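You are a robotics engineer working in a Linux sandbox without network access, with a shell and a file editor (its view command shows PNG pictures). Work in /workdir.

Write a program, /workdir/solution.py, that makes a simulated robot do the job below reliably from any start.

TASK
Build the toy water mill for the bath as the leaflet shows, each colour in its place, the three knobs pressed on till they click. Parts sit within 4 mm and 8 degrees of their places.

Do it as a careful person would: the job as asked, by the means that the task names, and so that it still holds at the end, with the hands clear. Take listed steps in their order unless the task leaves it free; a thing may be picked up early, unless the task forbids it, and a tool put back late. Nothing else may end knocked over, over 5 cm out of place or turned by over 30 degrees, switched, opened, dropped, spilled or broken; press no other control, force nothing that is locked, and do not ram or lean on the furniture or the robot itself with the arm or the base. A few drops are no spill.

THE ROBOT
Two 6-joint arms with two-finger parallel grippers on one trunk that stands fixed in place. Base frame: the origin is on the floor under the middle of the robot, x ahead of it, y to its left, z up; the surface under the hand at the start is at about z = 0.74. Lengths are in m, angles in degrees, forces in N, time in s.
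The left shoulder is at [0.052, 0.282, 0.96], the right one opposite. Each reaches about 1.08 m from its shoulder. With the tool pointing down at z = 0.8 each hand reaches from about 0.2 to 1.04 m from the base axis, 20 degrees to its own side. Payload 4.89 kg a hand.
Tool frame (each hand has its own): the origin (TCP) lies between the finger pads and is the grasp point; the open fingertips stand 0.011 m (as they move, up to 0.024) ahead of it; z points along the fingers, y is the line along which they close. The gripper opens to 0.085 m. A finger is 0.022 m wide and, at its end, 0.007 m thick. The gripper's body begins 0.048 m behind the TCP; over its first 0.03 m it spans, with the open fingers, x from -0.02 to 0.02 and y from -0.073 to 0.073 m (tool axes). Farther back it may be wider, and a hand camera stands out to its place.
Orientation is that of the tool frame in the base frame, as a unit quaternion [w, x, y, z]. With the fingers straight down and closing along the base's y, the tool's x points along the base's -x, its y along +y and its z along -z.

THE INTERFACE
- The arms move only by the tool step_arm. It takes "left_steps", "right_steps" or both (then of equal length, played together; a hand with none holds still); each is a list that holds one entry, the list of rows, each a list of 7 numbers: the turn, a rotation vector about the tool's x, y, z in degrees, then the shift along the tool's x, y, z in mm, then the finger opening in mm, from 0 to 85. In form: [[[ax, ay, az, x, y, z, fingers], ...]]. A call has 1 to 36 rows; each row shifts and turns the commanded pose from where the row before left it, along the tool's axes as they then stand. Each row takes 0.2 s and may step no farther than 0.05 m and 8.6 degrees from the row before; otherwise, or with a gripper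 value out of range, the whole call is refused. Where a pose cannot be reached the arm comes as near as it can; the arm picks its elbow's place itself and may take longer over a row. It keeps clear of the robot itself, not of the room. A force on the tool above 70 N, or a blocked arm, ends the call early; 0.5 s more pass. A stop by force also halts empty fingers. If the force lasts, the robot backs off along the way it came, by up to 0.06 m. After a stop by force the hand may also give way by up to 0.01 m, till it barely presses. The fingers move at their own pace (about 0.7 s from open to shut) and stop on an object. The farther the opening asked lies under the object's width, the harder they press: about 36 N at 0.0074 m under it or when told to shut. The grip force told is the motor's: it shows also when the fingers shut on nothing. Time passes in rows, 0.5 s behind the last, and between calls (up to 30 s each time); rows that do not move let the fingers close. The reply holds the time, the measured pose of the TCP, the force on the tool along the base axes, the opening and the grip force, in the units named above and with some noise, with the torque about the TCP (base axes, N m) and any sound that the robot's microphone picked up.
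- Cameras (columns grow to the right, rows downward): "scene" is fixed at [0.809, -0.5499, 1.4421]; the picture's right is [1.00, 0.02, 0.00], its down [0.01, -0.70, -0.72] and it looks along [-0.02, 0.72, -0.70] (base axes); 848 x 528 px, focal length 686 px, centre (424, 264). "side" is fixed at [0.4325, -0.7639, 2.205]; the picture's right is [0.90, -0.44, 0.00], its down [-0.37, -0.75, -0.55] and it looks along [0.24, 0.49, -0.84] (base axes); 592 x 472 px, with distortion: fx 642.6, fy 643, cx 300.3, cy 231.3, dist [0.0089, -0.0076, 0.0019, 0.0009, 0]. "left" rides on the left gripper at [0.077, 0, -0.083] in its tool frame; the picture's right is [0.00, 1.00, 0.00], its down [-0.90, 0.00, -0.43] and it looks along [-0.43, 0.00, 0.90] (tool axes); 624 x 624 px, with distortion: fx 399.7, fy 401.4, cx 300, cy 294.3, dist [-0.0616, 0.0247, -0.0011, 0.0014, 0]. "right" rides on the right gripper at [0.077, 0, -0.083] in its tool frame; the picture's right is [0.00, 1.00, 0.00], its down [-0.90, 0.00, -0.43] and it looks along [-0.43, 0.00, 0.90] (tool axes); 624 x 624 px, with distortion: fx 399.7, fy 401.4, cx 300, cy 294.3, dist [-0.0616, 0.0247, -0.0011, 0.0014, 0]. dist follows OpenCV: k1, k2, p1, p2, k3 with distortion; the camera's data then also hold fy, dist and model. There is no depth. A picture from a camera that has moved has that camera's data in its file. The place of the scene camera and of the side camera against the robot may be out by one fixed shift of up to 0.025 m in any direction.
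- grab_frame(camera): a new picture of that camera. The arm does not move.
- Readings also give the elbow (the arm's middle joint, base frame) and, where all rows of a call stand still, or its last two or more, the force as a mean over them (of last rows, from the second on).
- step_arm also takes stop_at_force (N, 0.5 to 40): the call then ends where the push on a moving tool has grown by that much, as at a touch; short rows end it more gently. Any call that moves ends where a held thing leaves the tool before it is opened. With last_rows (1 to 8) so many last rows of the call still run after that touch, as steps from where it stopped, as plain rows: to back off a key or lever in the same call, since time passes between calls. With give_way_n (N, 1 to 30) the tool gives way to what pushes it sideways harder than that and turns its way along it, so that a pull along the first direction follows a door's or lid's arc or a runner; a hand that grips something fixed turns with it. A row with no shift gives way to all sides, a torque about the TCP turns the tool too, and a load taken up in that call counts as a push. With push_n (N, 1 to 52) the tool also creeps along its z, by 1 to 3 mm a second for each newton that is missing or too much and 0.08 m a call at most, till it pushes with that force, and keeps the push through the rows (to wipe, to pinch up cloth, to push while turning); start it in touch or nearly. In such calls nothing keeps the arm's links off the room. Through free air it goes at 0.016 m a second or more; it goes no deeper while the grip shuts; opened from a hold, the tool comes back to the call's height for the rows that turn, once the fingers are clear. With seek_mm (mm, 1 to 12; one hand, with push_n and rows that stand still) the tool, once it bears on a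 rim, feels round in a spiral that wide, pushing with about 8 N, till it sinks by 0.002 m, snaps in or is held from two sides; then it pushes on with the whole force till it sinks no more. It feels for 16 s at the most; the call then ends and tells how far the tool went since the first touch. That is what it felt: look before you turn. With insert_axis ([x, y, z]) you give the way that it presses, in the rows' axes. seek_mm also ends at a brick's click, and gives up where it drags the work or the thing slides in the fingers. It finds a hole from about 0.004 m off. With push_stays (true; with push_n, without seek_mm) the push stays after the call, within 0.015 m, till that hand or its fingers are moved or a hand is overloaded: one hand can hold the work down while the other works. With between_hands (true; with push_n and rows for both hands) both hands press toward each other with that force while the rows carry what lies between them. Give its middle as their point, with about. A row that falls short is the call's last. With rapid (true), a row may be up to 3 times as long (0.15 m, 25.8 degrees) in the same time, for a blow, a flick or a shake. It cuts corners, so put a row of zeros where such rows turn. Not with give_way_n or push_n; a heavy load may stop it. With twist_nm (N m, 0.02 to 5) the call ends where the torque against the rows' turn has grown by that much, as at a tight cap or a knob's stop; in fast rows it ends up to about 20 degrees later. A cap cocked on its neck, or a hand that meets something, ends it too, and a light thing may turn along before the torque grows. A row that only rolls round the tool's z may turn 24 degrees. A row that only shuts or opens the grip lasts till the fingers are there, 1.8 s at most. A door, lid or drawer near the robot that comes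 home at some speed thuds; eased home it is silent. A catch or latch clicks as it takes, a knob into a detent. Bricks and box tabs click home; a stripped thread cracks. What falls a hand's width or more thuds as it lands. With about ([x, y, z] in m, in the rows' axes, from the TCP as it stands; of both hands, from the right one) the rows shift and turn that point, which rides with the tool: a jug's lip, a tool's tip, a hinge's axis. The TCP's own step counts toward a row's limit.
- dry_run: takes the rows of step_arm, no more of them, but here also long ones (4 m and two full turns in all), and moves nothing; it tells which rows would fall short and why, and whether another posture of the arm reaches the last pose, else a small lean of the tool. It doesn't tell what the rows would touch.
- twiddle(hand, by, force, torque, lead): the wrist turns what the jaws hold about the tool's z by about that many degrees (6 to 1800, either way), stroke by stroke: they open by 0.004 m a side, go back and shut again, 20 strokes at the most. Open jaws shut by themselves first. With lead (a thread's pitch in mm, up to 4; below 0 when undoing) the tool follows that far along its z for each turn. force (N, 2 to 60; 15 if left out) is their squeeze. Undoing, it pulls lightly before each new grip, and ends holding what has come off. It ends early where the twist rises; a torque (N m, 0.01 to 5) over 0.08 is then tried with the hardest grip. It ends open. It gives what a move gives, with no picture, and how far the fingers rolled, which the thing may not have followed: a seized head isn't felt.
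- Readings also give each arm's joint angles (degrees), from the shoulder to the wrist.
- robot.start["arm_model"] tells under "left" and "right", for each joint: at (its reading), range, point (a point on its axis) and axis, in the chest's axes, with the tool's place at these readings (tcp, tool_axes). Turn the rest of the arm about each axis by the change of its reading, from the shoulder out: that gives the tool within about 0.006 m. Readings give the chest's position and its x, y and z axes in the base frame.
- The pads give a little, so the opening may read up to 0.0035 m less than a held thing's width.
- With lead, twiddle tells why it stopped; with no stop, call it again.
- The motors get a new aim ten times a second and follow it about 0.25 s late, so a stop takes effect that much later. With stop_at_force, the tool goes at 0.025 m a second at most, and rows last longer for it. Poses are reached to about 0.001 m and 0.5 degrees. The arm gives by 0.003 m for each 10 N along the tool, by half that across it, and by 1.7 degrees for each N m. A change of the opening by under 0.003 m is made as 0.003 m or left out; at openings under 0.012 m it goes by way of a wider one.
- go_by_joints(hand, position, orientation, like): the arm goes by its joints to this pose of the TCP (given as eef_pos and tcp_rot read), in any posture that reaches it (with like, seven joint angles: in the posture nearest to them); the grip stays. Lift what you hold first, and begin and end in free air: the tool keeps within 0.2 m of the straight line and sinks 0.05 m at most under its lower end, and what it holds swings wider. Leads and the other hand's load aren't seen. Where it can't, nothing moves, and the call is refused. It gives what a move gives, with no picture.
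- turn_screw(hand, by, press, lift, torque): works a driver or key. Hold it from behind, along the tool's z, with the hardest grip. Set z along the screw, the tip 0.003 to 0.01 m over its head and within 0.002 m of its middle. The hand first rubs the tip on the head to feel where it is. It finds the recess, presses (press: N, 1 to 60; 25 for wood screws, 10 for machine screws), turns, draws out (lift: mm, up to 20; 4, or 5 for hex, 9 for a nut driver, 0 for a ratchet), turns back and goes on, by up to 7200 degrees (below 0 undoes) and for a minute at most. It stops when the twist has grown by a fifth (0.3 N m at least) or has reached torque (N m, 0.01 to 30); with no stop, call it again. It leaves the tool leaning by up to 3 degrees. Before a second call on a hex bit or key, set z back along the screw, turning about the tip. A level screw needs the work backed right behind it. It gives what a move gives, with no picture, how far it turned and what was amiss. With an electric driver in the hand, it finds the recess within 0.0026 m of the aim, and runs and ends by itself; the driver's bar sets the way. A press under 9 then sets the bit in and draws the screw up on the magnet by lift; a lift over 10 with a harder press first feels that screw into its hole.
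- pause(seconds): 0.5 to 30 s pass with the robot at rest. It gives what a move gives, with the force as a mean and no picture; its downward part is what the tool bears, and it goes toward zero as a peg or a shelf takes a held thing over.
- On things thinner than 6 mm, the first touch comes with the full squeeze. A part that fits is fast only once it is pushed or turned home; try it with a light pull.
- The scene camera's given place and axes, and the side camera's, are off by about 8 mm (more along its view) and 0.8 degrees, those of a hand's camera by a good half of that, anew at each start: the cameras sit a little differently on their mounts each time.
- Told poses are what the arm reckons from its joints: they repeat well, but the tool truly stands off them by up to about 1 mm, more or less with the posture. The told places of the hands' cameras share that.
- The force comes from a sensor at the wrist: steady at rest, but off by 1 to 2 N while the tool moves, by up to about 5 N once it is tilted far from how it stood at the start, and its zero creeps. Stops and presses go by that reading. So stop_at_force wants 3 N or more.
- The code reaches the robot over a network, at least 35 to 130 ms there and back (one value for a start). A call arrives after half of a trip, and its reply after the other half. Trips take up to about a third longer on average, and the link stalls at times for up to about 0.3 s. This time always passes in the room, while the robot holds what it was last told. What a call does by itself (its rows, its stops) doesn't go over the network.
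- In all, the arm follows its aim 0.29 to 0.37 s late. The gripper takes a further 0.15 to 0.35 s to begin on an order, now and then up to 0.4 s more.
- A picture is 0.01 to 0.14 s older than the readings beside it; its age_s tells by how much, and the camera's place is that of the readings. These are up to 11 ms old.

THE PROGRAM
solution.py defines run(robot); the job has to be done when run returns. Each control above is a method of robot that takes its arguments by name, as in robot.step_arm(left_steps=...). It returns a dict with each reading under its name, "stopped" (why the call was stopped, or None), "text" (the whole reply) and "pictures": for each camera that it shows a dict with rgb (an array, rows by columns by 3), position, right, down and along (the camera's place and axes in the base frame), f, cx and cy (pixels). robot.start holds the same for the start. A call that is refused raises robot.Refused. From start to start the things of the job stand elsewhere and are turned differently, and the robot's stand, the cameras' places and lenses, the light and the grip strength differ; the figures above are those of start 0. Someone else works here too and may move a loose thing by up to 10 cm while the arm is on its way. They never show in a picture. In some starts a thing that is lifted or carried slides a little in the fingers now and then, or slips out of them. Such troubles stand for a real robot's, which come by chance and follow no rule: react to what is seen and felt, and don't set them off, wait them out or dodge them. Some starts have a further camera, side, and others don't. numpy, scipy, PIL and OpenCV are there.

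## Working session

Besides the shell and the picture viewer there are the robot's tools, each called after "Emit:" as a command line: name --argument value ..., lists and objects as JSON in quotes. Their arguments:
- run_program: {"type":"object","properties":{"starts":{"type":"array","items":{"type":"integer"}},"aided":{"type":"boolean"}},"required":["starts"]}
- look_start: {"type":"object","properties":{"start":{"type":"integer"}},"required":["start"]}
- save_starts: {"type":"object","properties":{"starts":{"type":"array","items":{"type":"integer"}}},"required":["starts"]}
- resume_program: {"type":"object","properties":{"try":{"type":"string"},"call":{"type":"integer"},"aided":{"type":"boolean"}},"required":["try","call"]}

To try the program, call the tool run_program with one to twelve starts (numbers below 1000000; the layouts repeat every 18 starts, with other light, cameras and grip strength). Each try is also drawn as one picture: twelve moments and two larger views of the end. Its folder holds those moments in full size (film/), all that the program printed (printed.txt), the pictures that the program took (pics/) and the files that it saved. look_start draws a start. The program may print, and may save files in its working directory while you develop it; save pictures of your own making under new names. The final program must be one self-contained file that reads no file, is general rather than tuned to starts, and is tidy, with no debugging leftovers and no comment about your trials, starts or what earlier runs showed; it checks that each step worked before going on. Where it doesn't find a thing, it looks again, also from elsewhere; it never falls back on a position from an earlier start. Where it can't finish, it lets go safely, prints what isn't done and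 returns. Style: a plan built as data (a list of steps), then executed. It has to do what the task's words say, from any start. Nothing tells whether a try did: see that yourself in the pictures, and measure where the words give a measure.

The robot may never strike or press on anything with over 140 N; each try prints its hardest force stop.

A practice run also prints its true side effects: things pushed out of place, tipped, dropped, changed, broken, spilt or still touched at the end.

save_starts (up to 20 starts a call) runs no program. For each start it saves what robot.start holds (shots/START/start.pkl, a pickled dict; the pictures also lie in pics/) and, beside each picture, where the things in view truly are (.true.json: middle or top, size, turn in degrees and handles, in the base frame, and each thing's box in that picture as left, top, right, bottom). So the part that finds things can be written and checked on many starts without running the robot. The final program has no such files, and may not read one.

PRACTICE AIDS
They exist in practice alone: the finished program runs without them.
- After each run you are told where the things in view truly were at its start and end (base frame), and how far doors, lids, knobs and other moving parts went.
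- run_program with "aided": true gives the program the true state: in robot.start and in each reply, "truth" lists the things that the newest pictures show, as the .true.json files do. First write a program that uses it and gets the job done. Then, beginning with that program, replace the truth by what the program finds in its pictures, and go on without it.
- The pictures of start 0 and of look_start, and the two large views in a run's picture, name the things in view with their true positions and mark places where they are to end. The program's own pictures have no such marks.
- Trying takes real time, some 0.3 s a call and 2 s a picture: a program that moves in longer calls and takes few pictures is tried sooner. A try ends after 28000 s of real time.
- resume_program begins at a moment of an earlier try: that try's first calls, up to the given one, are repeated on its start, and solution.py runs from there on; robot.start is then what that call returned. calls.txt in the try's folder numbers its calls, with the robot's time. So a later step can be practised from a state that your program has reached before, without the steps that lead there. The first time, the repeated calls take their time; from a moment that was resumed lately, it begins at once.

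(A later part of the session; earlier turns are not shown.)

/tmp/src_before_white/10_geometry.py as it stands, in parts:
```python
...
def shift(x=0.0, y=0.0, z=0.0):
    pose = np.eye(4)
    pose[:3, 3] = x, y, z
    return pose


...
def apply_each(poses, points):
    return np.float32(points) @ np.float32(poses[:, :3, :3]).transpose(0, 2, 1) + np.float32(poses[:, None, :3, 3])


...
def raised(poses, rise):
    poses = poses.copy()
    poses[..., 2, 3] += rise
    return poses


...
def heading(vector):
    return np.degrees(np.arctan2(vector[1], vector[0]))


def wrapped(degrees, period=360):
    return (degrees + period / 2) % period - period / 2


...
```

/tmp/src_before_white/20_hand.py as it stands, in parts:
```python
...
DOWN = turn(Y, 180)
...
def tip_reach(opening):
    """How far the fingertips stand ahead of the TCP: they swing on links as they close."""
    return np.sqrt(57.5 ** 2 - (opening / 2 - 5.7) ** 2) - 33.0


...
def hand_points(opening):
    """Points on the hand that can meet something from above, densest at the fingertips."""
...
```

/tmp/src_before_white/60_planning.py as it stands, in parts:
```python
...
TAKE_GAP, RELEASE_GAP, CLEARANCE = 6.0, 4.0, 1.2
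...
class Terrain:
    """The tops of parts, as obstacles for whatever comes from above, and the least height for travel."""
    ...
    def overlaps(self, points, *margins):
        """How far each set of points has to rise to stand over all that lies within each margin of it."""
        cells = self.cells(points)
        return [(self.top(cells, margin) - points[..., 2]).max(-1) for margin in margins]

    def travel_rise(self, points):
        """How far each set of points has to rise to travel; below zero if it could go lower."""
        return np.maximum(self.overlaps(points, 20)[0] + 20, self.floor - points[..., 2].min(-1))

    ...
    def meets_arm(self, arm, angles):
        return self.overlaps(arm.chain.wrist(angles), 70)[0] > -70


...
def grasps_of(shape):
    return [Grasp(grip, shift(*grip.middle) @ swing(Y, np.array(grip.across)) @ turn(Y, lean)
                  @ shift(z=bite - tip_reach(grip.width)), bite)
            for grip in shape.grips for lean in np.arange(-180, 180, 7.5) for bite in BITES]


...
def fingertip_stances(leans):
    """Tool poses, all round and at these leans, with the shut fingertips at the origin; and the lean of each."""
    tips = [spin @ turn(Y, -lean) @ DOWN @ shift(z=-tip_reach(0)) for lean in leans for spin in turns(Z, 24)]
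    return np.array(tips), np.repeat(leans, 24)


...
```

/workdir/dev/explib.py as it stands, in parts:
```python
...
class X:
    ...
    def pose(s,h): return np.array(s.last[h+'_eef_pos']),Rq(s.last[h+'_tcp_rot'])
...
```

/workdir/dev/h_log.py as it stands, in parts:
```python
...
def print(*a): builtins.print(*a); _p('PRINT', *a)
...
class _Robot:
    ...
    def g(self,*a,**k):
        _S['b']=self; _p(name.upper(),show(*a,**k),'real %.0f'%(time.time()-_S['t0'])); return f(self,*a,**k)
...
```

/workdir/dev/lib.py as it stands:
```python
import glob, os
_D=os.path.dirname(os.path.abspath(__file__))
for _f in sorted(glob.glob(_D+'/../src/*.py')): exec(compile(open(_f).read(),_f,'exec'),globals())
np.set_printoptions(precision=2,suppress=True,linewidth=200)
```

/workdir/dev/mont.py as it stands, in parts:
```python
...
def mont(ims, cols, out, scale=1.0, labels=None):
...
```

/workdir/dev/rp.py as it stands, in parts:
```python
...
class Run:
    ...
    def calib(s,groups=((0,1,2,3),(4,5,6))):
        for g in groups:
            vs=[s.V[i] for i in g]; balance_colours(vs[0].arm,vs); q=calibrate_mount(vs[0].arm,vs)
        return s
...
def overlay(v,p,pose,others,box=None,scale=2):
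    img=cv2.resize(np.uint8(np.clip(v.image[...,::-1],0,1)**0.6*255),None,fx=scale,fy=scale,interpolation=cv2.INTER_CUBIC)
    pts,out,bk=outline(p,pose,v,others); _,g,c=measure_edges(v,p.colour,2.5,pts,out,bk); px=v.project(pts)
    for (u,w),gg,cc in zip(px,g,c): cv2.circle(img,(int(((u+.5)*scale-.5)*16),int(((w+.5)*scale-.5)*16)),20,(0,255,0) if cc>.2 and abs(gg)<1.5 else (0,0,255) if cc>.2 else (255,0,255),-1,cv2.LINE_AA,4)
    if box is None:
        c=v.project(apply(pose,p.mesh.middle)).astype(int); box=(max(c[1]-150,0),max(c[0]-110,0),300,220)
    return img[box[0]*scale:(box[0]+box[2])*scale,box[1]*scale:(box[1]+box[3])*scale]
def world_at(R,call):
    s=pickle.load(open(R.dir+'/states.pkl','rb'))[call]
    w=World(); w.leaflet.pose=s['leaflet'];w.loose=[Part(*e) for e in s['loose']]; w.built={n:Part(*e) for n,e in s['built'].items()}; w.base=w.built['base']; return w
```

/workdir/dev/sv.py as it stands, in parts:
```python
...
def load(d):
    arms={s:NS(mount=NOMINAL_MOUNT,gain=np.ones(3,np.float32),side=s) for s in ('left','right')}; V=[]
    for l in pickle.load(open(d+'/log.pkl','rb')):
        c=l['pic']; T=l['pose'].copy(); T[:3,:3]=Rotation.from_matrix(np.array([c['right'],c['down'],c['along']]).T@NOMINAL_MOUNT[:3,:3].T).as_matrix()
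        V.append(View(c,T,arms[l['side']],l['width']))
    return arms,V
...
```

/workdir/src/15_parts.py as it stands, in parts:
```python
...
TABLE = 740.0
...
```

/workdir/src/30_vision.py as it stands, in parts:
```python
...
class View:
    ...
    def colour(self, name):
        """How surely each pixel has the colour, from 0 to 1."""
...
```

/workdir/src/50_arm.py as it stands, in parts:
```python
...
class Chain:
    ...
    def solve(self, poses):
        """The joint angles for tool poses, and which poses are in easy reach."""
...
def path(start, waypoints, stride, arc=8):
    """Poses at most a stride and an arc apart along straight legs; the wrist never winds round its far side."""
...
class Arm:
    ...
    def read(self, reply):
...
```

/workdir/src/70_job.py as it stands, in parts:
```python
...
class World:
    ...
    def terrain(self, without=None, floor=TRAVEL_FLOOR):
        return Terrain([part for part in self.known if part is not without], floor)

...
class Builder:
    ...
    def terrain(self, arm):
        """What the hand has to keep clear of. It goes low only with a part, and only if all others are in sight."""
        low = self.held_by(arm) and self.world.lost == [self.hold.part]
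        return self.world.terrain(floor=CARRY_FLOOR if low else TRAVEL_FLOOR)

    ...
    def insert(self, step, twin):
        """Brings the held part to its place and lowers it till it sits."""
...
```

View /workdir/view/a.png

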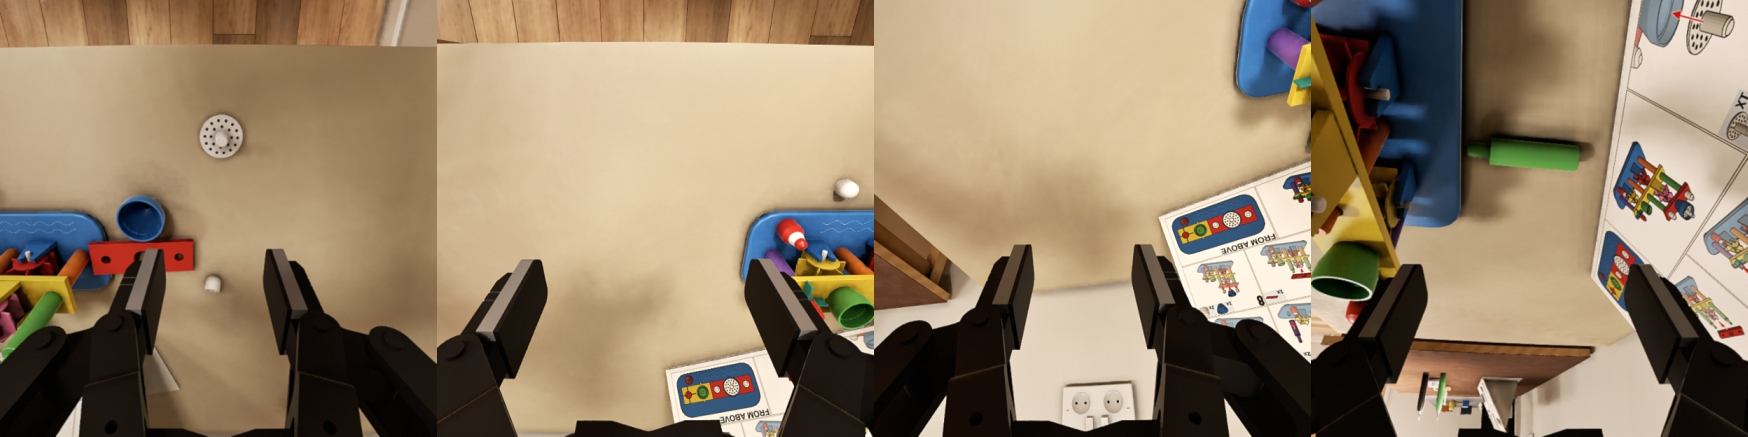

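```bash
cd /workdir/dev; cat > /tmp/v.py <<'EOF'
import sys,glob; sys.path.insert(0,'/workdir/dev')
from rp import *
import lib
R=Run('017_start36'); st=pickle.load(open(R.dir+'/states.pkl','rb')); c=sorted(st)[-1]; w=world_at(R,c)
p=[q for q in w.loose if q.kind=='green pillar'][0]
arms=list(R.arms.values()); terrain=w.terrain(p)
print(arms[0].chain.ranges)
def why(arm,part,tools,width,gap):
    opening = round(width + 2 * gap)
    hand = hand_points(opening) + Z * (tip_reach(width) - tip_reach(opening))
    upright = (tools[:, 2, 2] < -0.54) & (np.abs(tools[:, 2, 1]) < 0.35)
    unwound = np.einsum("nij,ij->n", tools[:, :3, :3], DOWN[:3, :3]) > -0.85
    points=apply_each(tools,hand); table=points[...,2].min(1)>TABLE+CLEARANCE
    touch=terrain.overlaps(points,2)[0]; own=Terrain([part]).overlaps(points,0)[0]
    rise = np.maximum(terrain.travel_rise(points), terrain.travel_rise(part.points(8))) + 15
    (low, easy), (high, easy_high) = arm.chain.solve(tools), arm.chain.solve(raised(tools, rise))
    meets=terrain.meets_arm(arm,low)
    for k in np.flatnonzero(upright&table&(touch<-1.2)&(own<-1.2)):
        T=tools[k]; print(arm.side,'lean %.0f yaw %.0f side %.0f'%(np.degrees(np.arcsin(-T[2,0])),wrapped(heading(T[:,1])-90),np.degrees(T[2,1])),'unw',unwound[k],'rise %.0f'%rise[k],easy[k],easy_high[k],meets[k],low[k].round(),high[k,2].round())
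tips,leans=fingertip_stances((0,20,35,50))
tools=raised(shift(970,165,745)@tips,11*np.sin(np.radians(leans)))
for a in arms[:1]: why(a,p,tools,0,0)
print('grasps')
G=[g for g in grasps_of(p.shape) if g.bite==7]
tools=(p.pose@p.shape.twins@np.array([g.tool for g in G])[:,None]).reshape(-1,4,4)
why(arms[0],p,tools[np.abs(tools[:,2,1])<0.15],21.6,6)
EOF
python3 /tmp/v.py
```

```text
[[-170.  170.]
 [ -95.  112.]
 [   2.  164.]
 [ -66.  273.]
 [-170.  170.]
 [-175.  175.]]
left lean 0 yaw 45 side 0 unw True rise 133 False False True [ 8. 76. 33. 96. 90. 53.] 8.0
left lean 0 yaw 60 side 0 unw True rise 133 False False True [ 8. 74. 33. 98. 90. 68.] 8.0
left lean 0 yaw 75 side 0 unw True rise 133 False False True [ 7. 99.  8. 73. 90. 82.] 8.0
left lean 0 yaw 90 side 0 unw True rise 133 False False False [ 7. 82.  8. 90. 90. 97.] 8.0
left lean 0 yaw 105 side 0 unw True rise 133 False False True [  8.  74.  33.  98.  90. 113.] 8.0
left lean 0 yaw 120 side 0 unw True rise 133 False False True [  7. 101.   8.  71.  90. 127.] 8.0
left lean 0 yaw 135 side 0 unw True rise 133 False False True [  8.  76.  33.  96.  90. 143.] 8.0
left lean 0 yaw 150 side 0 unw True rise 133 False False False [  7.  82.   8.  90.  90. 157.] 33.0
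left lean 0 yaw 165 side 0 unw False rise 133 False False True [  7.  99.   8.  73.  90. 172.] 8.0
left lean 0 yaw -180 side 0 unw False rise 133 False False True [   8.   74.   33.   98.   90. -172.] 8.0
left lean 0 yaw -165 side 0 unw False rise 133 False False True [   7.  101.    8.   71.   90. -158.] 8.0
left lean 0 yaw -150 side 0 unw True rise 133 False False True [   8.   76.   33.   96.   90. -142.] 33.0
left lean 0 yaw -135 side 0 unw True rise 133 False False False [   7.   82.    8.   90.   90. -128.] 8.0
left lean 0 yaw -120 side 0 unw True rise 133 False False True [   7.  101.    8.   71.   90. -113.] 8.0
left lean 0 yaw -105 side 0 unw True rise 133 False False True [  7.  99.   8.  73.  90. -98.] 8.0
left lean 0 yaw -90 side 0 unw True rise 133 False False True [  7.  99.   8.  73.  90. -83.] 33.0
left lean 0 yaw -75 side 0 unw True rise 133 False False False [  7.  82.   8.  90.  90. -68.] 8.0
left lean 0 yaw -60 side 0 unw True rise 133 False False True [  8.  76.  33.  96.  90. -52.] 8.0
left lean 0 yaw -45 side 0 unw True rise 133 False False True [  8.  76.  33.  96.  90. -37.] 8.0
left lean 20 yaw 60 side 0 unw True rise 133 False False True [ 13.  86.   8.  96. 109.  72.] 9.0
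left lean 20 yaw 75 side 0 unw True rise 133 False False False [ 13.  82.   9.  92. 110.  88.] 8.0
left lean 20 yaw 90 side 0 unw True rise 133 False False True [ 13.  83.  33.  72. 109. 104.] 71.0
left lean 20 yaw 105 side 0 unw True rise 133 False False False [ 12. 126.   8.  10. 108. 119.] 110.0
left lean 20 yaw 120 side 0 unw True rise 133 False False False [ 11. 159.   8. -54.  85. 187.] 19.0
left lean 20 yaw 135 side 0 unw True rise 133 False False True [  11.   95.    8. -263.  103.  146.] 8.0
left lean 20 yaw -105 side 0 unw True rise 133 False False False [   2.   80.   11.   86.   71. -104.] 8.0
left lean 20 yaw -90 side 0 unw True rise 133 False False True [  2.  84.   8.  91.  70. -88.] 12.0
left lean 20 yaw -75 side 0 unw True rise 133 True True True [  2.  75.  28. 109.  71. -72.] 16.0
left lean 20 yaw -60 side 0 unw True rise 133 True True True [  3.  71.  37. 119.  73. -56.] 30.0
left lean 35 yaw 75 side 0 unw True rise 133 False False True [ 17. 112.   8.  64. 125.  92.] 8.0
left lean 35 yaw 90 side 0 unw True rise 133 False False True [ 16.  86.   8.  61. 123. 110.] 17.0
left lean 35 yaw 105 side 0 unw True rise 133 False False True [  15.  101.    8. -270.  119.  126.] 33.0
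left lean 35 yaw 120 side 0 unw True rise 133 False False True [  14.   93.   33. -270.  114.  140.] 8.0
left lean 35 yaw -90 side 0 unw True rise 133 True False True [ -2.  80.  19.  98.  55. -92.] 8.0
left lean 35 yaw -75 side 0 unw True rise 133 True True True [ -2.  71.  40. 120.  56. -74.] 35.0
grasps
```

```bash
cd /workdir; grep -n "long bridge" runs/017_start20/out.txt | grep -v "^.*check" | cut -c1-170 | head -40; cd dev; cat > /tmp/v.py <<'EOF'
import sys,glob,re; sys.path.insert(0,'/workdir/dev')
from rp import *
R=Run('017_start20').calib(); L=open(R.dir+'/out.txt').read().split('\n')
ks=[]; 
for i,l in enumerate(L):
    if l.startswith('TAKE long bridge'): ks.append(int([m for m in L[i:i+8] if 'LOOK' in m][0].split('pic')[1].split()[0]))
print(ks); st=pickle.load(open(R.dir+'/states.pkl','rb')); ims=[]
for k in (ks[0],ks[1],ks[-1]):
    c=max(c for c in st if c<R.at[k]); w=world_at(R,c); p=[q for q in w.loose if q.kind=='long bridge'][0]; v=R.V[k]
    ims+=[overlay(v,p,p.pose,w.known,(0,0,624,624),1),cv2.cvtColor(np.uint8(255*v.colour('yellow')),cv2.COLOR_GRAY2BGR)]
mont(ims,3*2,'/workdir/view/a.png',0.5)
EOF
python3 /tmp/v.py
```

```text
20:    find long bridge ('393/450', array([660.3, 133. , 764.9]), array([-0., -0.,  1.]), '') 4.9s
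203:PERFORM long bridge call 109 real 282
204:TAKE long bridge left cost 3.4 w 50 bite 2.5 -0/-100>-0/-90 real 282
207:    fit long bridge v1 167/358 cov 0.57 at [659.8 133.  764.9] d [-0.53  0.05 -0.11 -0.   -0.01 -0.29] 
208:PRINT Trouble: the long bridge isn't where it was
244:    find long bridge ('298/450', array([660.4, 132.9, 764.9]), array([ 0., -0.,  1.]), '') 13.4s
254:    find long bridge ('528/972', array([660.6, 132.9, 765.1]), array([ 0., -0.,  1.]), '') 6.1s
255:PERFORM long bridge call 134 real 345
256:TAKE long bridge left cost 3.6 w 50 bite 2.5 -0/79>0/90 real 345
259:    fit long bridge v1 121/287 cov 0.60 at [660.4 133.1 765. ] d [-0.12  0.13 -0.01 -0.01 -0.01  0.07] 
260:PRINT Trouble: the long bridge isn't where it was
297:    find long bridge ('287/450', array([660.3, 133. , 764.9]), array([ 0., -0.,  1.]), '') 9.7s
307:    find long bridge None 7.3s
308:    find long bridge ('780/1422', array([660.3, 133. , 765.2]), array([0., 0., 1.]), '') 13.3s
317:    find long bridge ('571/987', array([660.5, 132.8, 765.2]), array([0., 0., 1.]), '') 6.5s
318:PERFORM long bridge call 167 real 453
319:TAKE long bridge left cost 11.4 w 50 bite 2.5 -0/-101>-0/-90 real 453
322:    fit long bridge v1 151/361 cov 0.50 at [659.9 132.9 764.9] d [-0.56  0.1  -0.07  0.   -0.   -0.01] 
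323:PRINT Trouble: the long bridge isn't where it was
360:    find long bridge None 9.1s
383:    find long bridge ('487/736', array([660.2, 133. , 764.9]), array([-0.,  0.,  1.]), '') 18.5s
392:    find long bridge ('598/972', array([660.2, 132.9, 765. ]), array([0., 0., 1.]), '') 6.6s
393:PERFORM long bridge call 212 real 572
394:TAKE long bridge left cost 11.6 w 50 bite 2.5 -0/80>0/90 real 572
397:    fit long bridge v1 87/286 cov 0.51 at [660.1 132.9 764.9] d [-0.09 -0.03 -0.07 -0.02  0.   -0.1 ] 
398:PRINT Trouble: the long bridge isn't where it was
435:    find long bridge ('383/453', array([660.6, 133.1, 764.7]), array([-0., -0.,  1.]), '') 9.2s
445:    find long bridge ('540/978', array([660.3, 133.2, 765.2]), array([ 0., -0.,  1.]), '') 7.2s
446:PERFORM long bridge call 238 real 635
447:TAKE long bridge left cost 19.4 w 50 bite 2.5 -0/-100>0/-90 real 635
450:    fit long bridge v1 310/366 cov 0.86 at [660.  133.  764.7] d [-0.27 -0.18 -0.27  0.03 -0.01  0.03] 
453:    fit long bridge v1 156/274 cov 0.81 at [659.9 132.5 764.6] d [-0.07 -0.51 -0.41 -0.02 -0.02 -0.05] 
459:    held long bridge 189/220 d [ 0.16 -0.13 -0.28  0.    0.05  0.22] 
466:    held long bridge 174/213 d [ 0.05 -0.01 -0.21  0.01 -0.04  0.04] 
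494:    fit long bridge v1 242/247 cov 0.90 at [870.1 152.2 853. ] d [ 0.29  0.31  0.14 -0.14  0.06  0.11] 
499:    fit long bridge v2 459/473 cov 0.89 at [870.1 152.2 853.1] d [-0.12  0.14  0.04 -0.02  0.01 -0.03] 
552:    fit long bridge v1 122/129 cov 0.81 at [870.3 151.8 853.1] d [ 0.01 -0.29  0.06  0.01 -0.09 -0.16] 
557:    fit long bridge v2 245/254 cov 0.81 at [870.3 151.8 853.1] d [-0.12 -0.2  -0.03  0.03  0.02  0.02] 
[37, 48, 62, 81, 92]
```

View /workdir/view/a.png

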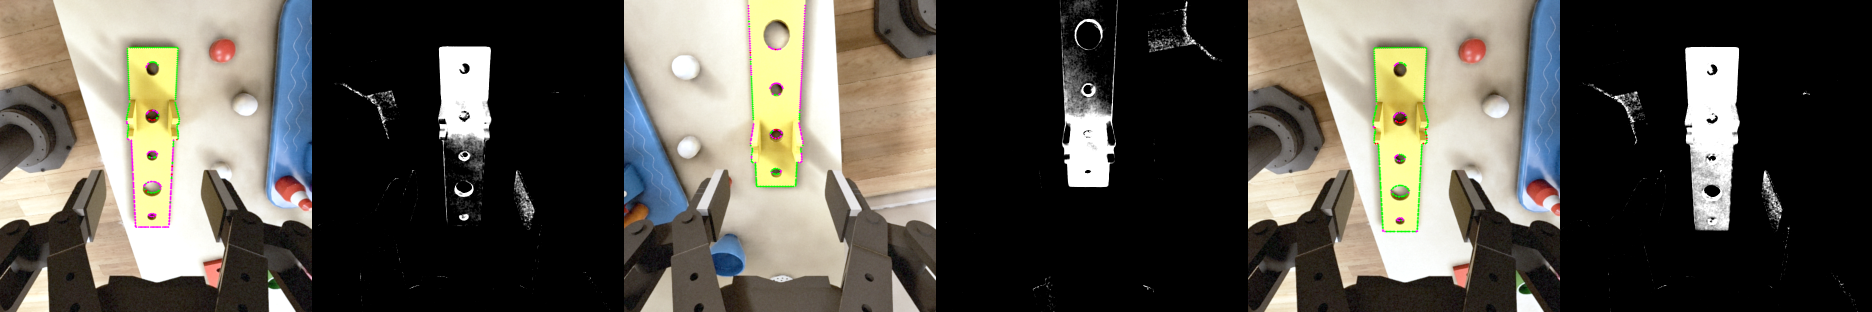

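```bash
cd /workdir/dev; cat c1.py; echo ----; cat c2.py; echo ----; cat c3.py; ls -la /tmp/col*.pkl; du -sh ../runs; df -h /workdir | tail -1
```

```text
from rp import *
import glob
# per view and part: pixels of the part (raw balanced rgb) for colour statistics
out=[]
names=[os.path.basename(d) for d in sorted(glob.glob('../runs/01[1-4]_*'))]
for nm in names[int(sys.argv[1])::2]:
    try: R=Run(nm+'' ) if not nm.endswith('start1') else None
    except Exception as e: print(nm,e); continue
    R.calib(); st=pickle.load(open(R.dir+'/states.pkl','rb')); calls=sorted(st)
    lines=open(R.dir+'/out.txt').read()
    for c in calls:
        w=world_at(R,c)
        idx=[i for i,a in enumerate(R.at) if a>c][:2]
        if c==calls[0]: idx=list(range(7))+idx
        if 'FORCED' in lines and c>0:
            # call numbers drift after forced drops
            first=lines.index('FORCED'); import re
            n=int(re.findall(r'#(\d+)',lines[:first])[-1])
            if c>n-8: break
        for i in idx:
            v=R.V[i]
            for p in w.known:
                if p.kind=='leaflet': continue
                points,col=p.mesh.surface(3); points=apply(p.pose,points[col]); eye,px=v.camera[:3,3],v.project(points); ins=v.shows(px,2)
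                if ins.sum()<30: continue
                rays,depth=unit(points[ins]-eye),norm(points[ins]-eye)
                free=p.mesh.cast(p.pose,eye,rays)[0]>depth-0.5
                for mesh,place in v.hand+[(o.mesh,o.pose) for o in w.known if o is not p]:
                    free[free]=mesh.cast(place,eye,rays[free])[0]>depth[free]+0.5
                if free.sum()<30: continue
                q=px[ins][free]; q=q[np.random.permutation(len(q))[:300]]
                out.append((nm,v.arm.side,i,p.kind,float(depth.mean()),np.stack([sample(ch,q[None])[0] for ch in v.hsv]+[sample(v.colour(p.colour),q[None])[0]],1)))
            v.maps={}; v.__dict__.pop('image',None); v.__dict__.pop('hsv',None); v.__dict__.pop('tint',None)
    print(nm,len(out),flush=True)
pickle.dump(out,open('/tmp/col%s.pkl'%sys.argv[1],'wb'))
----
from lib import *
import pickle
D=pickle.load(open('/tmp/col0.pkl','rb'))+pickle.load(open('/tmp/col1.pkl','rb'))
from collections import defaultdict
by=defaultdict(list)
for d in D: by[KINDS[d[3]][0]].append(d)
for c,ds in by.items():
    cov=np.array([d[5][:,3].mean() for d in ds]); print(c,len(ds),'cov pct 1,3,10,50',np.percentile(cov,[1,3,10,50]).round(2))
# scatter: hue vs value and sat vs value, per colour
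cols=['red','pink','purple','orange','yellow','green','teal','blue']
bgr=dict(red=(0,0,255),pink=(200,120,255),purple=(200,0,130),orange=(0,140,255),yellow=(0,200,200),green=(0,160,0),teal=(160,160,0),blue=(255,60,0),white=(120,120,120))
img=np.full((1000,1500,3),255,np.uint8)
for c in cols:
    for d in by[c]:
        a=d[5]; 
        if a[:,3].mean()<0.12: continue
        for k,(lo,hi) in enumerate([(0.12,0.3),(0.3,0.55),(0.55,0.8),(0.8,2)]):
            m=(a[:,2]>=lo)&(a[:,2]<hi)
            if m.sum()<25: continue
            h=np.median(wrapped(a[m,0]-HUES[c][0][0]))+HUES[c][0][0]; s=np.median(a[m,1])
            cv2.circle(img,(int(((h+150)%360)*4),int(k*250+245-s*240)),2,bgr[c],-1)
for h in range(0,360,10):
    x=int(((h+150)%360)*4); cv2.line(img,(x,0),(x,999),(230,230,230) if h%30 else (180,180,180),1)
    if h%30==0: cv2.putText(img,str(h),(x,12),0,.4,(0,0,0))
for k in range(4):
    for s in np.arange(0,1,.2): y=int(k*250+245-s*240); cv2.line(img,(0,y),(1499,y),(220,220,220) if s else (0,0,0),1)
cv2.imwrite('/workdir/view/a.png',img)
----
from lib import *
import pickle
from collections import defaultdict
D=pickle.load(open('/tmp/col0.pkl','rb'))+pickle.load(open('/tmp/col1.pkl','rb'))
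by=defaultdict(list)
for d in D:
    v=View.__new__(View); v.maps={}; v.hsv=[d[5][:,k][None] for k in range(3)]
    by[KINDS[d[3]][0]].append((v.colour('pink').mean(),d[5][:,3].mean()))
for c,x in by.items():
    x=np.array(x); print(c,'pink share pct',np.percentile(x[:,0],[1,3,10,50,90,97,99]).round(2))
-rw-r--r-- 1 agent agent 9393813 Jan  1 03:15 /tmp/col0.pkl
-rw-r--r-- 1 agent agent 8461232 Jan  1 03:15 /tmp/col1.pkl
9.0G	../runs
/dev/vda        252G   11G   71G  14% /
```

```bash
cd /workdir; ls; ls src dev runs | head -120; wc -l src/*.py
```

```text
dev
pics
runs
shots
solution.py
src
start0
view
dev:
ba.py
build.py
c1.py
c2.py
c3.py
col0.py
d1.py
d2.py
data0.py
dims.py
ed.py
explib.py
fing0.py
g1.py
g2.py
h1.py
h_drop.py
h_log.py
h_survey.py
k1.py
k2.py
k3.py
k4.py
k5.py
kin.py
last.py
lib.py
m1.py
m2.py
m3.py
m4.py
mont.py
rp.py
s1.py
summ.py
sv.py
t1.py
t2.py
t3.py
t4.py
t5.py
w0.py
w1.py
w2.py
w3.py
w4.py
w5.py
w6.py

runs:
002_start0
003_start0
004_start0
005_start0
006_start1
006_start2
006_start3
006_start4
006_start5
006_start6
007_start1
008_start1
009_start1
009_start2
009_start3
010_start1
010_start2
010_start7
010_start8
011_start10
011_start11
011_start12
011_start2
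011_start4
011_start5
011_start6
011_start9
012_start10
012_start13
012_start14
012_start15
012_start2
012_start4
013_start0
013_start14
013_start16
013_start17
013_start3
013_start7
014_start14
014_start17
014_start3
014_start5
014_start8
014_start9
015_start18
015_start19
015_start21
015_start24
015_start29
015_start34
016_start20
016_start22
016_start25
016_start28
016_start31
016_start33
017_start20
017_start36
017_start37
017_start39
017_start40
017_start41
017_start42
017_start43
018_start36

src:
10_geometry.py
   192 src/10_geometry.py
   248 src/15_parts.py
    72 src/20_hand.py
   254 src/30_vision.py
   235 src/40_search.py
   140 src/50_arm.py
   329 src/60_planning.py
   642 src/70_job.py
  2112 total
```

```bash
cd /workdir; cat src/00* src/10_geometry.py src/15_parts.py 2>/dev/null
```

```text
import itertools
from collections import Counter
from contextlib import suppress
from dataclasses import dataclass
from functools import cached_property, lru_cache, partial

import cv2
import numpy as np
from scipy import ndimage
from scipy.spatial import ConvexHull, Delaunay, KDTree
from scipy.spatial.transform import Rotation

# ---------------------------------------------------------------------------------------------
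# Geometry. Lengths are in mm, angles in degrees, poses are 4 x 4 matrices.
# ---------------------------------------------------------------------------------------------

X, Y, Z = np.eye(3)


def shift(x=0.0, y=0.0, z=0.0):
    pose = np.eye(4)
    pose[:3, 3] = x, y, z
    return pose


def turn(axis, degrees=1.0):
    pose = np.eye(4)
    pose[:3, :3] = cv2.Rodrigues(np.radians(np.asarray(axis, float) * degrees))[0]
    return pose


def inverse(pose):
    return np.linalg.inv(pose)


def apply(pose, points):
    return np.asarray(points) @ pose[:3, :3].T + pose[:3, 3]


def apply_each(poses, points):
    return np.float32(points) @ np.float32(poses[:, :3, :3]).transpose(0, 2, 1) + np.float32(poses[:, None, :3, 3])


def moved(pose, step, pivot=None):
    """The pose after a step (shift, rotation vector) in its parent's axes, turning about a pivot."""
    pivot = pose[:3, 3] if pivot is None else pivot
    return shift(*(pivot + step[:3])) @ turn(step[3:]) @ shift(*-pivot) @ pose


def raised(poses, rise):
    poses = poses.copy()
    poses[..., 2, 3] += rise
    return poses


def step_between(start, end):
    spin = Rotation.from_matrix(end[:3, :3] @ start[:3, :3].T).as_rotvec(degrees=True)
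    return np.r_[end[:3, 3] - start[:3, 3], spin]


def norm(vectors):
    return np.linalg.norm(vectors, axis=-1)


def unit(vectors):
    return vectors / np.maximum(norm(vectors), 1e-12)[..., None]


def angle(a, b):
    return np.degrees(np.arccos(np.clip(unit(a) @ unit(b), -1, 1)))


def swing(start, end):
    """The least turn that takes one direction to another."""
    axis = np.cross(start, end)
    return turn(unit(axis) if norm(axis) > 1e-9 else X, angle(start, end))


def heading(vector):
    return np.degrees(np.arctan2(vector[1], vector[0]))


def wrapped(degrees, period=360):
    return (degrees + period / 2) % period - period / 2


def circle(radius, sides, centre=(0, 0), first=0.0, sweep=360.0):
    angles = np.radians(first + np.linspace(0, sweep, sides, endpoint=sweep < 360))
    return np.c_[np.cos(angles), np.sin(angles)] * radius + centre


def skin(rings):
    """Triangles that join closed, counter-clockwise rings of points, from the bottom outward and up."""
    low, high = np.array(rings[:-1]), np.array(rings[1:])
    low_next, high_next = np.roll(low, -1, 1), np.roll(high, -1, 1)
    halves = np.stack([low, low_next, high_next], 2), np.stack([low, high_next, high], 2)
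    return np.concatenate(halves).reshape(-1, 3, 3)


def level(ring, z):
    return np.c_[ring, np.full(len(ring), z)]


def lathe(profile, sides=20):
    """A turned body from its (radius, z) profile."""
    return skin([level(circle(radius, sides), z) for radius, z in profile])


def prism(outline, low, high, holes=()):
    """An upright prism on a counter-clockwise outline."""
    loops = [np.array(outline, float)] + [hole[::-1] for hole in holes]
    points = np.vstack(loops)

    def inside(point):
        return sum(cv2.pointPolygonTest(np.float32(loop), tuple(point), False) > 0 for loop in loops) == 1

    caps = [points[corners] for corners in Delaunay(points).simplices if inside(points[corners].mean(0))]
    walls = [skin([level(loop, low), level(loop, high)]) for loop in loops]
    return np.vstack([[level(cap, high) for cap in caps], [level(cap[::-1], low) for cap in caps], *walls])


def box(low, high):
    (x0, y0, z0), (x1, y1, z1) = low, high
    return prism([(x0, y0), (x1, y0), (x1, y1), (x0, y1)], z0, z1)


class Mesh:
    """Closed pieces of triangles. Plain pieces don't have the thing's colour."""

    def __init__(self, pieces, plain=()):
        faces = np.vstack([*pieces, *plain])
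        coloured = np.arange(len(faces)) < sum(map(len, pieces))
        normals = np.cross(faces[:, 1] - faces[:, 0], faces[:, 2] - faces[:, 0])
        real = norm(normals) > 1e-6
        self.faces, self.coloured = faces[real], coloured[real]
        self.normals, self.areas = unit(normals[real]), norm(normals[real]) / 2
        corners = faces.reshape(-1, 3)
        self.low, self.high = corners.min(0), corners.max(0)
        self.middle = (self.low + self.high) / 2
        self.radius = norm(corners - self.middle).max()
        self.corners = np.array(list(itertools.product(*zip(self.low, self.high))))

    @cached_property
    def edges(self):
        """Points along the coloured pieces' ridges: (point, direction, the two faces' normals)."""
        waiting, rows = {}, []
        for index in np.flatnonzero(self.coloured):
            corners = [tuple(corner) for corner in np.round(self.faces[index], 4)]
            for a, b in zip(corners, corners[1:] + corners[:1]):
                other = waiting.pop((b, a), None)
                if other is None:
                    waiting[a, b] = index
                    continue
                along, normals = np.subtract(b, a), self.normals[[index, other]]
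                if np.cross(*normals) @ unit(along) > 0.02:
                    count = int(np.ceil(norm(along) / 2))
                    rows += [(a + along * (k + 0.5) / count, unit(along), *normals) for k in range(count)]
        return np.array(rows).transpose(1, 0, 2)

    @lru_cache(maxsize=None)
    def surface(self, spacing):
        """Evenly spread points on the surface, and whether each lies on a coloured piece."""
        random = np.random.default_rng(0)
        count = min(int(12 * self.areas.sum() / spacing ** 2), 800_000)
        chosen = random.choice(len(self.faces), count, p=self.areas / self.areas.sum())
        points = np.einsum("nk,nkj->nj", random.dirichlet([0.6] * 3, count), self.faces[chosen])
        _, first = np.unique(np.round((points - self.middle) / spacing), axis=0, return_index=True)
        return points[first], self.coloured[chosen[first]]

    @cached_property
    def hull(self):
        return ConvexHull(np.unique(np.round(self.faces.reshape(-1, 3), 4), axis=0))

    @cached_property
    def mass_centre(self):
        volumes = np.linalg.det(self.faces)
        return volumes @ self.faces.sum(1) / (4 * volumes.sum())

    def cast(self, pose, eye, rays):
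        """How far each unit ray from the eye runs to the mesh (inf for a miss), and the face it meets."""
        eye, rays = apply(inverse(pose), eye), rays @ pose[:3, :3]
        depth, face = np.full(len(rays), np.inf), np.zeros(len(rays), int)
        near = np.flatnonzero(norm(np.cross(rays, self.middle - eye)) < self.radius)
        front = np.flatnonzero(np.einsum("nj,nj->n", eye - self.faces[:, 0], self.normals) > 1e-3)
        if len(near) and len(front):
            a, b, c = np.linalg.inv(self.faces[front] - eye).transpose(2, 1, 0).astype(np.float32)
            a, b, c = (rays[near].astype(np.float32) @ corner for corner in (a, b, c))
            nearness = np.where(np.minimum(np.minimum(a, b), c) >= 0, a + b + c, 0)
            face[near] = front[nearness.argmax(1)]
            with np.errstate(divide="ignore"):
                depth[near] = 1 / nearness.max(1)
        return depth, face


# ---------------------------------------------------------------------------------------------
# The kit, and the plan of its leaflet.
# ---------------------------------------------------------------------------------------------

TABLE = 740.0
PLATE_TOP, BRIDGE_THICKNESS, PILLAR_BODY, SPIGOT, SPINNER_HEIGHT = 14.0, 8.0, 74.0, 8.0, 14.0
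FORK_HEIGHT, AXLE_HEIGHT = 42.0, 34.0
BUOY_PEG = (88.0, -44.0, PLATE_TOP)
LEAFLET_WIDTH = 420.0


@dataclass(frozen=True)
class Grip:
    """Where the pads take a part: their middle, the line along which they close, and the width."""
    middle: tuple
    across: tuple
    width: float


@dataclass(frozen=True, eq=False)
class Shape:
    """A part's body, the turns that leave it as it is, its grips and its main axis.

    A turned part looks the same at any angle about that axis; one that spins may stand at any angle about it.
    """
    mesh: Mesh
    twins: np.ndarray
    grips: tuple = ()
    axis: tuple = (0, 0, 1)
    turned: bool = False
    spins: bool = False

    @cached_property
    def rests(self):
        """The ways in which it can lie on a level top at z = 0, the upright one first."""
        hull, centre, sides = self.mesh.hull, self.mesh.mass_centre, []
        for plane in sorted(np.unique(np.round(hull.equations, 5), axis=0), key=lambda plane: plane[2]):
            rest = shift(z=-plane[3]) @ swing(plane[:3], -Z)
            corners = apply(rest, hull.points[hull.vertices])
            foot = corners[corners[:, 2] < (0.05 if self.turned else 1.2)]
            rolling = 20 * self.turned * np.cross(Z, rest[:3, 2])
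            foot = cv2.convexHull(np.float32(np.vstack([foot - rolling, foot + rolling])[:, :2]))
            *over, height = apply(rest, centre)
            steady = cv2.pointPolygonTest(foot, over, True) > 0.12 * height
            downs = self.twins[:, :3, :3] @ plane[:3]
            if steady and all((downs @ other).max() < 0.985 for other, _ in sides):
                sides.append((plane[:3], rest))
        return [shift(*-apply(rest, self.mesh.middle)[:2]) @ rest for _, rest in sides]


def turns(axis, count):
    return np.array([turn(axis, 360 * k / count) for k in range(count)])


def round_shape(pieces, grips, plain=()):
    """A turned part, gripped at these (height, width) pairs or, if it is short enough, by its ends."""
    mesh = Mesh(pieces, plain)
    grips = [Grip((0, 0, height), (0, 1, 0), width) for height, width in grips]
    if mesh.high[2] < 60:
        grips.append(Grip(tuple(mesh.middle), (0, 0, 1), mesh.high[2]))
    return Shape(mesh, turns(Z, 24), tuple(grips), turned=True)


def peg(x, y, z):
    return apply(shift(x, y, z), lathe([(0, 0), (5.9, 0), (5.9, 15.5), (4.5, 17), (0, 17)], 14))


def fork(x, z):
    side = [(18, 0), (10.5, FORK_HEIGHT), (6.5, FORK_HEIGHT), (3.5, FORK_HEIGHT - 4), (3.5, AXLE_HEIGHT - 3)]
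    cheek = side + [(-across, up) for across, up in side[::-1]]
    return [apply(shift(x, 0, z) @ turn(X, 90), prism(cheek, low, low + 6)) for low in (18, -24)]


def base():
    def rim(inset, z):
        corners = zip([(99, 29.2), (-99, 29.2), (-99, -29.2), (99, -29.2)], range(0, 360, 90))
        return level(np.vstack([circle(35.7 - inset, 7, centre, first, 90) for centre, first in corners]), z)

    rims = [rim(0, 6.8), rim(0, PLATE_TOP - 2), rim(2, PLATE_TOP)]
    plate = skin([rims[0] * Z, *rims, rims[-1] * Z])
    pegs = [peg(x, 0, PLATE_TOP) for x in (-100, 0, 100)] + [peg(*BUOY_PEG)]
    foot = box((-100, -30, 0), (100, 30, 6.8))
    return Shape(Mesh([plate, *pegs, *fork(-50, PLATE_TOP), *fork(50, PLATE_TOP)], [foot]), turns(Z, 1))


def bridge(half_length, holes, forks, middle):
    edge = [(-half_length, -25), (half_length, -25), (half_length, 25), (-half_length, 25)]
    plate = prism(edge, 0, BRIDGE_THICKNESS, [circle(radius, 18, (x, 0)) for x, radius in holes])
    cheeks = [cheek for x in forks for cheek in fork(x, BRIDGE_THICKNESS)]
    grips = tuple(Grip((middle, 0, BRIDGE_THICKNESS / 2), (0, side, 0), 50) for side in ((1, -1) if forks else (1,)))
    twins = turns(Z, 1) if forks else with_flips(turns(Z, 2), BRIDGE_THICKNESS / 2)
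    return Shape(Mesh([plate, *cheeks]), twins, grips, (1, 0, 0))


def with_flips(twins, height):
    return np.vstack([twins, twins @ shift(z=height) @ turn(X, 180) @ shift(z=-height)])


def wheel():
    paddles = [apply(spoke, box((3, -14.8, -1), (28.8, 14.8, 1))) for spoke in turns(Y, 6)]
    disc = lathe([(0, 15), (19.8, 15), (19.8, 16.5), (0, 16.5)], 24)
    axle = apply(turn(X, 90), lathe([(0, -29), (3, -29), (3, 29), (0, 29)], 10))
    mesh = Mesh(paddles + [apply(turn(X, side), disc) for side in (90, -90)], [axle])
    grips = Grip((0, 0, 0), (1, 0, 0), 57.6), Grip((0, 0, 0), (0, 1, 0), 58), Grip((0, 0, 14), (0, 1, 0), 33)
    return Shape(mesh, with_flips(turns(Y, 6), 0), grips, (0, 1, 0), spins=True)


def spinner():
    hub = lathe([(6.5, 0), (11.2, 0), (11.2, SPINNER_HEIGHT), (6.5, SPINNER_HEIGHT), (6.5, 0)])
    blades = [apply(spoke, box((10, -1, 1.3), (25.8, 1, 12.7))) for spoke in turns(Z, 4)]
    grips = (Grip((0, 0, SPINNER_HEIGHT / 2), (0, 1, 0), 51.6),)
    return Shape(Mesh([hub, *blades]), with_flips(turns(Z, 4), SPINNER_HEIGHT / 2), grips, spins=True)


def pillar(height):
    profile = [(0, 0), (10.8, 0), (10.8, PILLAR_BODY), (5.9, PILLAR_BODY), (5.9, height - 1.5), (4.4, height)]
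    return round_shape([lathe(profile + [(0, height)])], [(60, 21.6)])


def funnel(neck, radius, band, height):
    outside = [(0, 0), (11, 0), (11, SPIGOT), (neck, SPIGOT), (radius, band), (radius, height)]
    inside = [(radius - 2, height), (radius - 2, height - 6), (3, SPIGOT + 3), (0, SPIGOT + 3)]
    return round_shape([lathe(outside + inside, 32)], [((band + height) / 2, 2 * radius)])


def buoy():
    body = lathe([(0, 0), (13.9, 0), (13.9, 19.2), (9.9, 26), (0, 26)])
    lamp = lathe([(0, 36), (6.5, 36), (6.45, 42.7), (2, 47), (0, 47)])
    return round_shape([body, lamp], [(11, 27.8)], [lathe([(0, 26.01), (9.9, 26.01), (6.5, 35.99), (0, 35.99)])])


def knob():
    profile = [(0, 0), (10.8, 0), (10.8, 14.5), (9.4, 17.7), (6.2, 19.8), (2.5, 20.8), (0, 20.8)]
    return round_shape([lathe(profile)], [(10, 21.6)])


def sieve():
    profile = [(0, 0), (25, 0), (25, 3), (7, 3), (7, 24.5), (5.5, 26), (0, 26)]
    return round_shape([lathe(profile, 32)], [(16, 14), (1.5, 50)])


def leaflet():
    board = apply(turn(X, -30), box((-LEAFLET_WIDTH / 2, 0, 0), (LEAFLET_WIDTH / 2, 3, 300)))
    return Shape(Mesh([board]), turns(Z, 1))


WHEEL, KNOB = wheel(), knob()
# Each kind's colour and shape, in the order in which they are looked for: the large ones first.
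KINDS = {
    "leaflet": ("white", leaflet()),
    "base": ("blue", base()),
    "long bridge": ("yellow", bridge(120, [(-100, 6.8), (-50, 7), (0, 6.8), (50, 12.5), (100, 6.8)], [-50], -40)),
    "short bridge": ("red", bridge(70, [(-50, 6.8), (0, 12.5), (50, 6.8)], [], 0)),
    "purple pillar": ("purple", pillar(108)),
    "orange pillar": ("orange", pillar(98)),
    "green pillar": ("green", pillar(93)),
    "red wheel": ("red", WHEEL),
    "yellow wheel": ("yellow", WHEEL),
    "pink wheel": ("pink", WHEEL),
    "large funnel": ("blue", funnel(16.1, 28, 32, 44)),
    "small funnel": ("green", funnel(15.6, 20, 25, 36)),
    "buoy": ("red", buoy()),
    "spinner": ("teal", spinner()),
    "sieve": ("white", sieve()),
    "red knob": ("red", KNOB),
    "white knob": ("white", KNOB),
}


@dataclass(frozen=True)
class Step:
    """One part to add: its place in the base's frame, and the parts that take it."""
    name: str
    kind: str
    place: tuple
    on: tuple
    clicks: bool = False


LOWER_DECK = PLATE_TOP + PILLAR_BODY + BRIDGE_THICKNESS
UPPER_DECK = LOWER_DECK + PILLAR_BODY + BRIDGE_THICKNESS
PLAN = [
    Step("red wheel", "red wheel", (-50, 0, PLATE_TOP + AXLE_HEIGHT), ("base",)),
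    Step("yellow wheel", "yellow wheel", (50, 0, PLATE_TOP + AXLE_HEIGHT), ("base",)),
    Step("buoy", "buoy", BUOY_PEG, ("base",)),
    Step("left orange pillar", "orange pillar", (-100, 0, PLATE_TOP), ("base",)),
    Step("middle orange pillar", "orange pillar", (0, 0, PLATE_TOP), ("base",)),
    Step("purple pillar", "purple pillar", (100, 0, PLATE_TOP), ("base",)),
    Step("long bridge", "long bridge", (0, 0, LOWER_DECK - BRIDGE_THICKNESS),
         ("left orange pillar", "middle orange pillar", "purple pillar")),
    Step("pink wheel", "pink wheel", (-50, 0, LOWER_DECK + AXLE_HEIGHT), ("long bridge",)),
    Step("spinner", "spinner", (100, 0, LOWER_DECK), ("purple pillar",)),
    Step("small funnel", "small funnel", (50, 0, LOWER_DECK - SPIGOT), ("long bridge",)),
    Step("red knob", "red knob", (100, 0, LOWER_DECK + SPINNER_HEIGHT), ("purple pillar",), clicks=True),
    Step("left green pillar", "green pillar", (-100, 0, LOWER_DECK), ("left orange pillar",)),
    Step("middle green pillar", "green pillar", (0, 0, LOWER_DECK), ("middle orange pillar",)),
    Step("short bridge", "short bridge", (-50, 0, UPPER_DECK - BRIDGE_THICKNESS),
         ("left green pillar", "middle green pillar")),
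    Step("left white knob", "white knob", (-100, 0, UPPER_DECK), ("left green pillar",), clicks=True),
    Step("middle white knob", "white knob", (0, 0, UPPER_DECK), ("middle green pillar",), clicks=True),
    Step("large funnel", "large funnel", (-50, 0, UPPER_DECK - SPIGOT), ("short bridge",)),
    Step("sieve", "sieve", (-50, 0, UPPER_DECK + 26), ("large funnel",)),
]
PLACES = {"base": (0, 0, 0), **{step.name: step.place for step in PLAN}}


@dataclass(eq=False)
class Part:
    """One piece of the kit, and its pose as far as that is known."""
    kind: str
    pose: np.ndarray = None

    def __post_init__(self):
        self.colour, self.shape = KINDS[self.kind]
        self.mesh = self.shape.mesh

    @property
    def middle(self):
        return apply(self.pose, self.mesh.middle)

    def points(self, spacing):
        return apply(self.pose, self.mesh.surface(spacing)[0])

    def is_at(self, place):
        """Whether it lies at the place, but for its symmetry."""
        axes = (place @ self.shape.twins)[:, :3, :3] @ self.shape.axis
        askew = angle(axes, self.pose[:3, :3] @ self.shape.axis).min()
        return norm((self.middle - apply(place, self.mesh.middle)) / (5, 5, 4)) < 1 and askew < 7

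    def levelled(self, pose, rests):
        """The pose turned about the part's middle into the nearest of these rests, and its height in that rest."""
        frames = [rest @ inverse(twin) for rest in rests for twin in self.shape.twins]
        rest = max(frames, key=lambda frame: frame[2, :3] @ pose[2, :3])
        righting = step_between(np.eye(4), swing(pose[:3, :3] @ rest[2, :3], Z))
        return moved(pose, righting, apply(pose, self.mesh.middle)), rest[2, 3]

    def laid(self, pose):
        """The pose made to lie truly on the table."""
        pose, height = self.levelled(pose, self.shape.rests)
        return raised(pose, TABLE + height - pose[2, 3])

    def settled(self, pose):
        """The pose laid on the table, unless it leans on something or lies on top of it."""
        laid = self.laid(pose)
        corners = self.mesh.corners
        return laid if np.abs(apply(laid, corners) - apply(pose, corners))[:, 2].max() < 4 else pose
```

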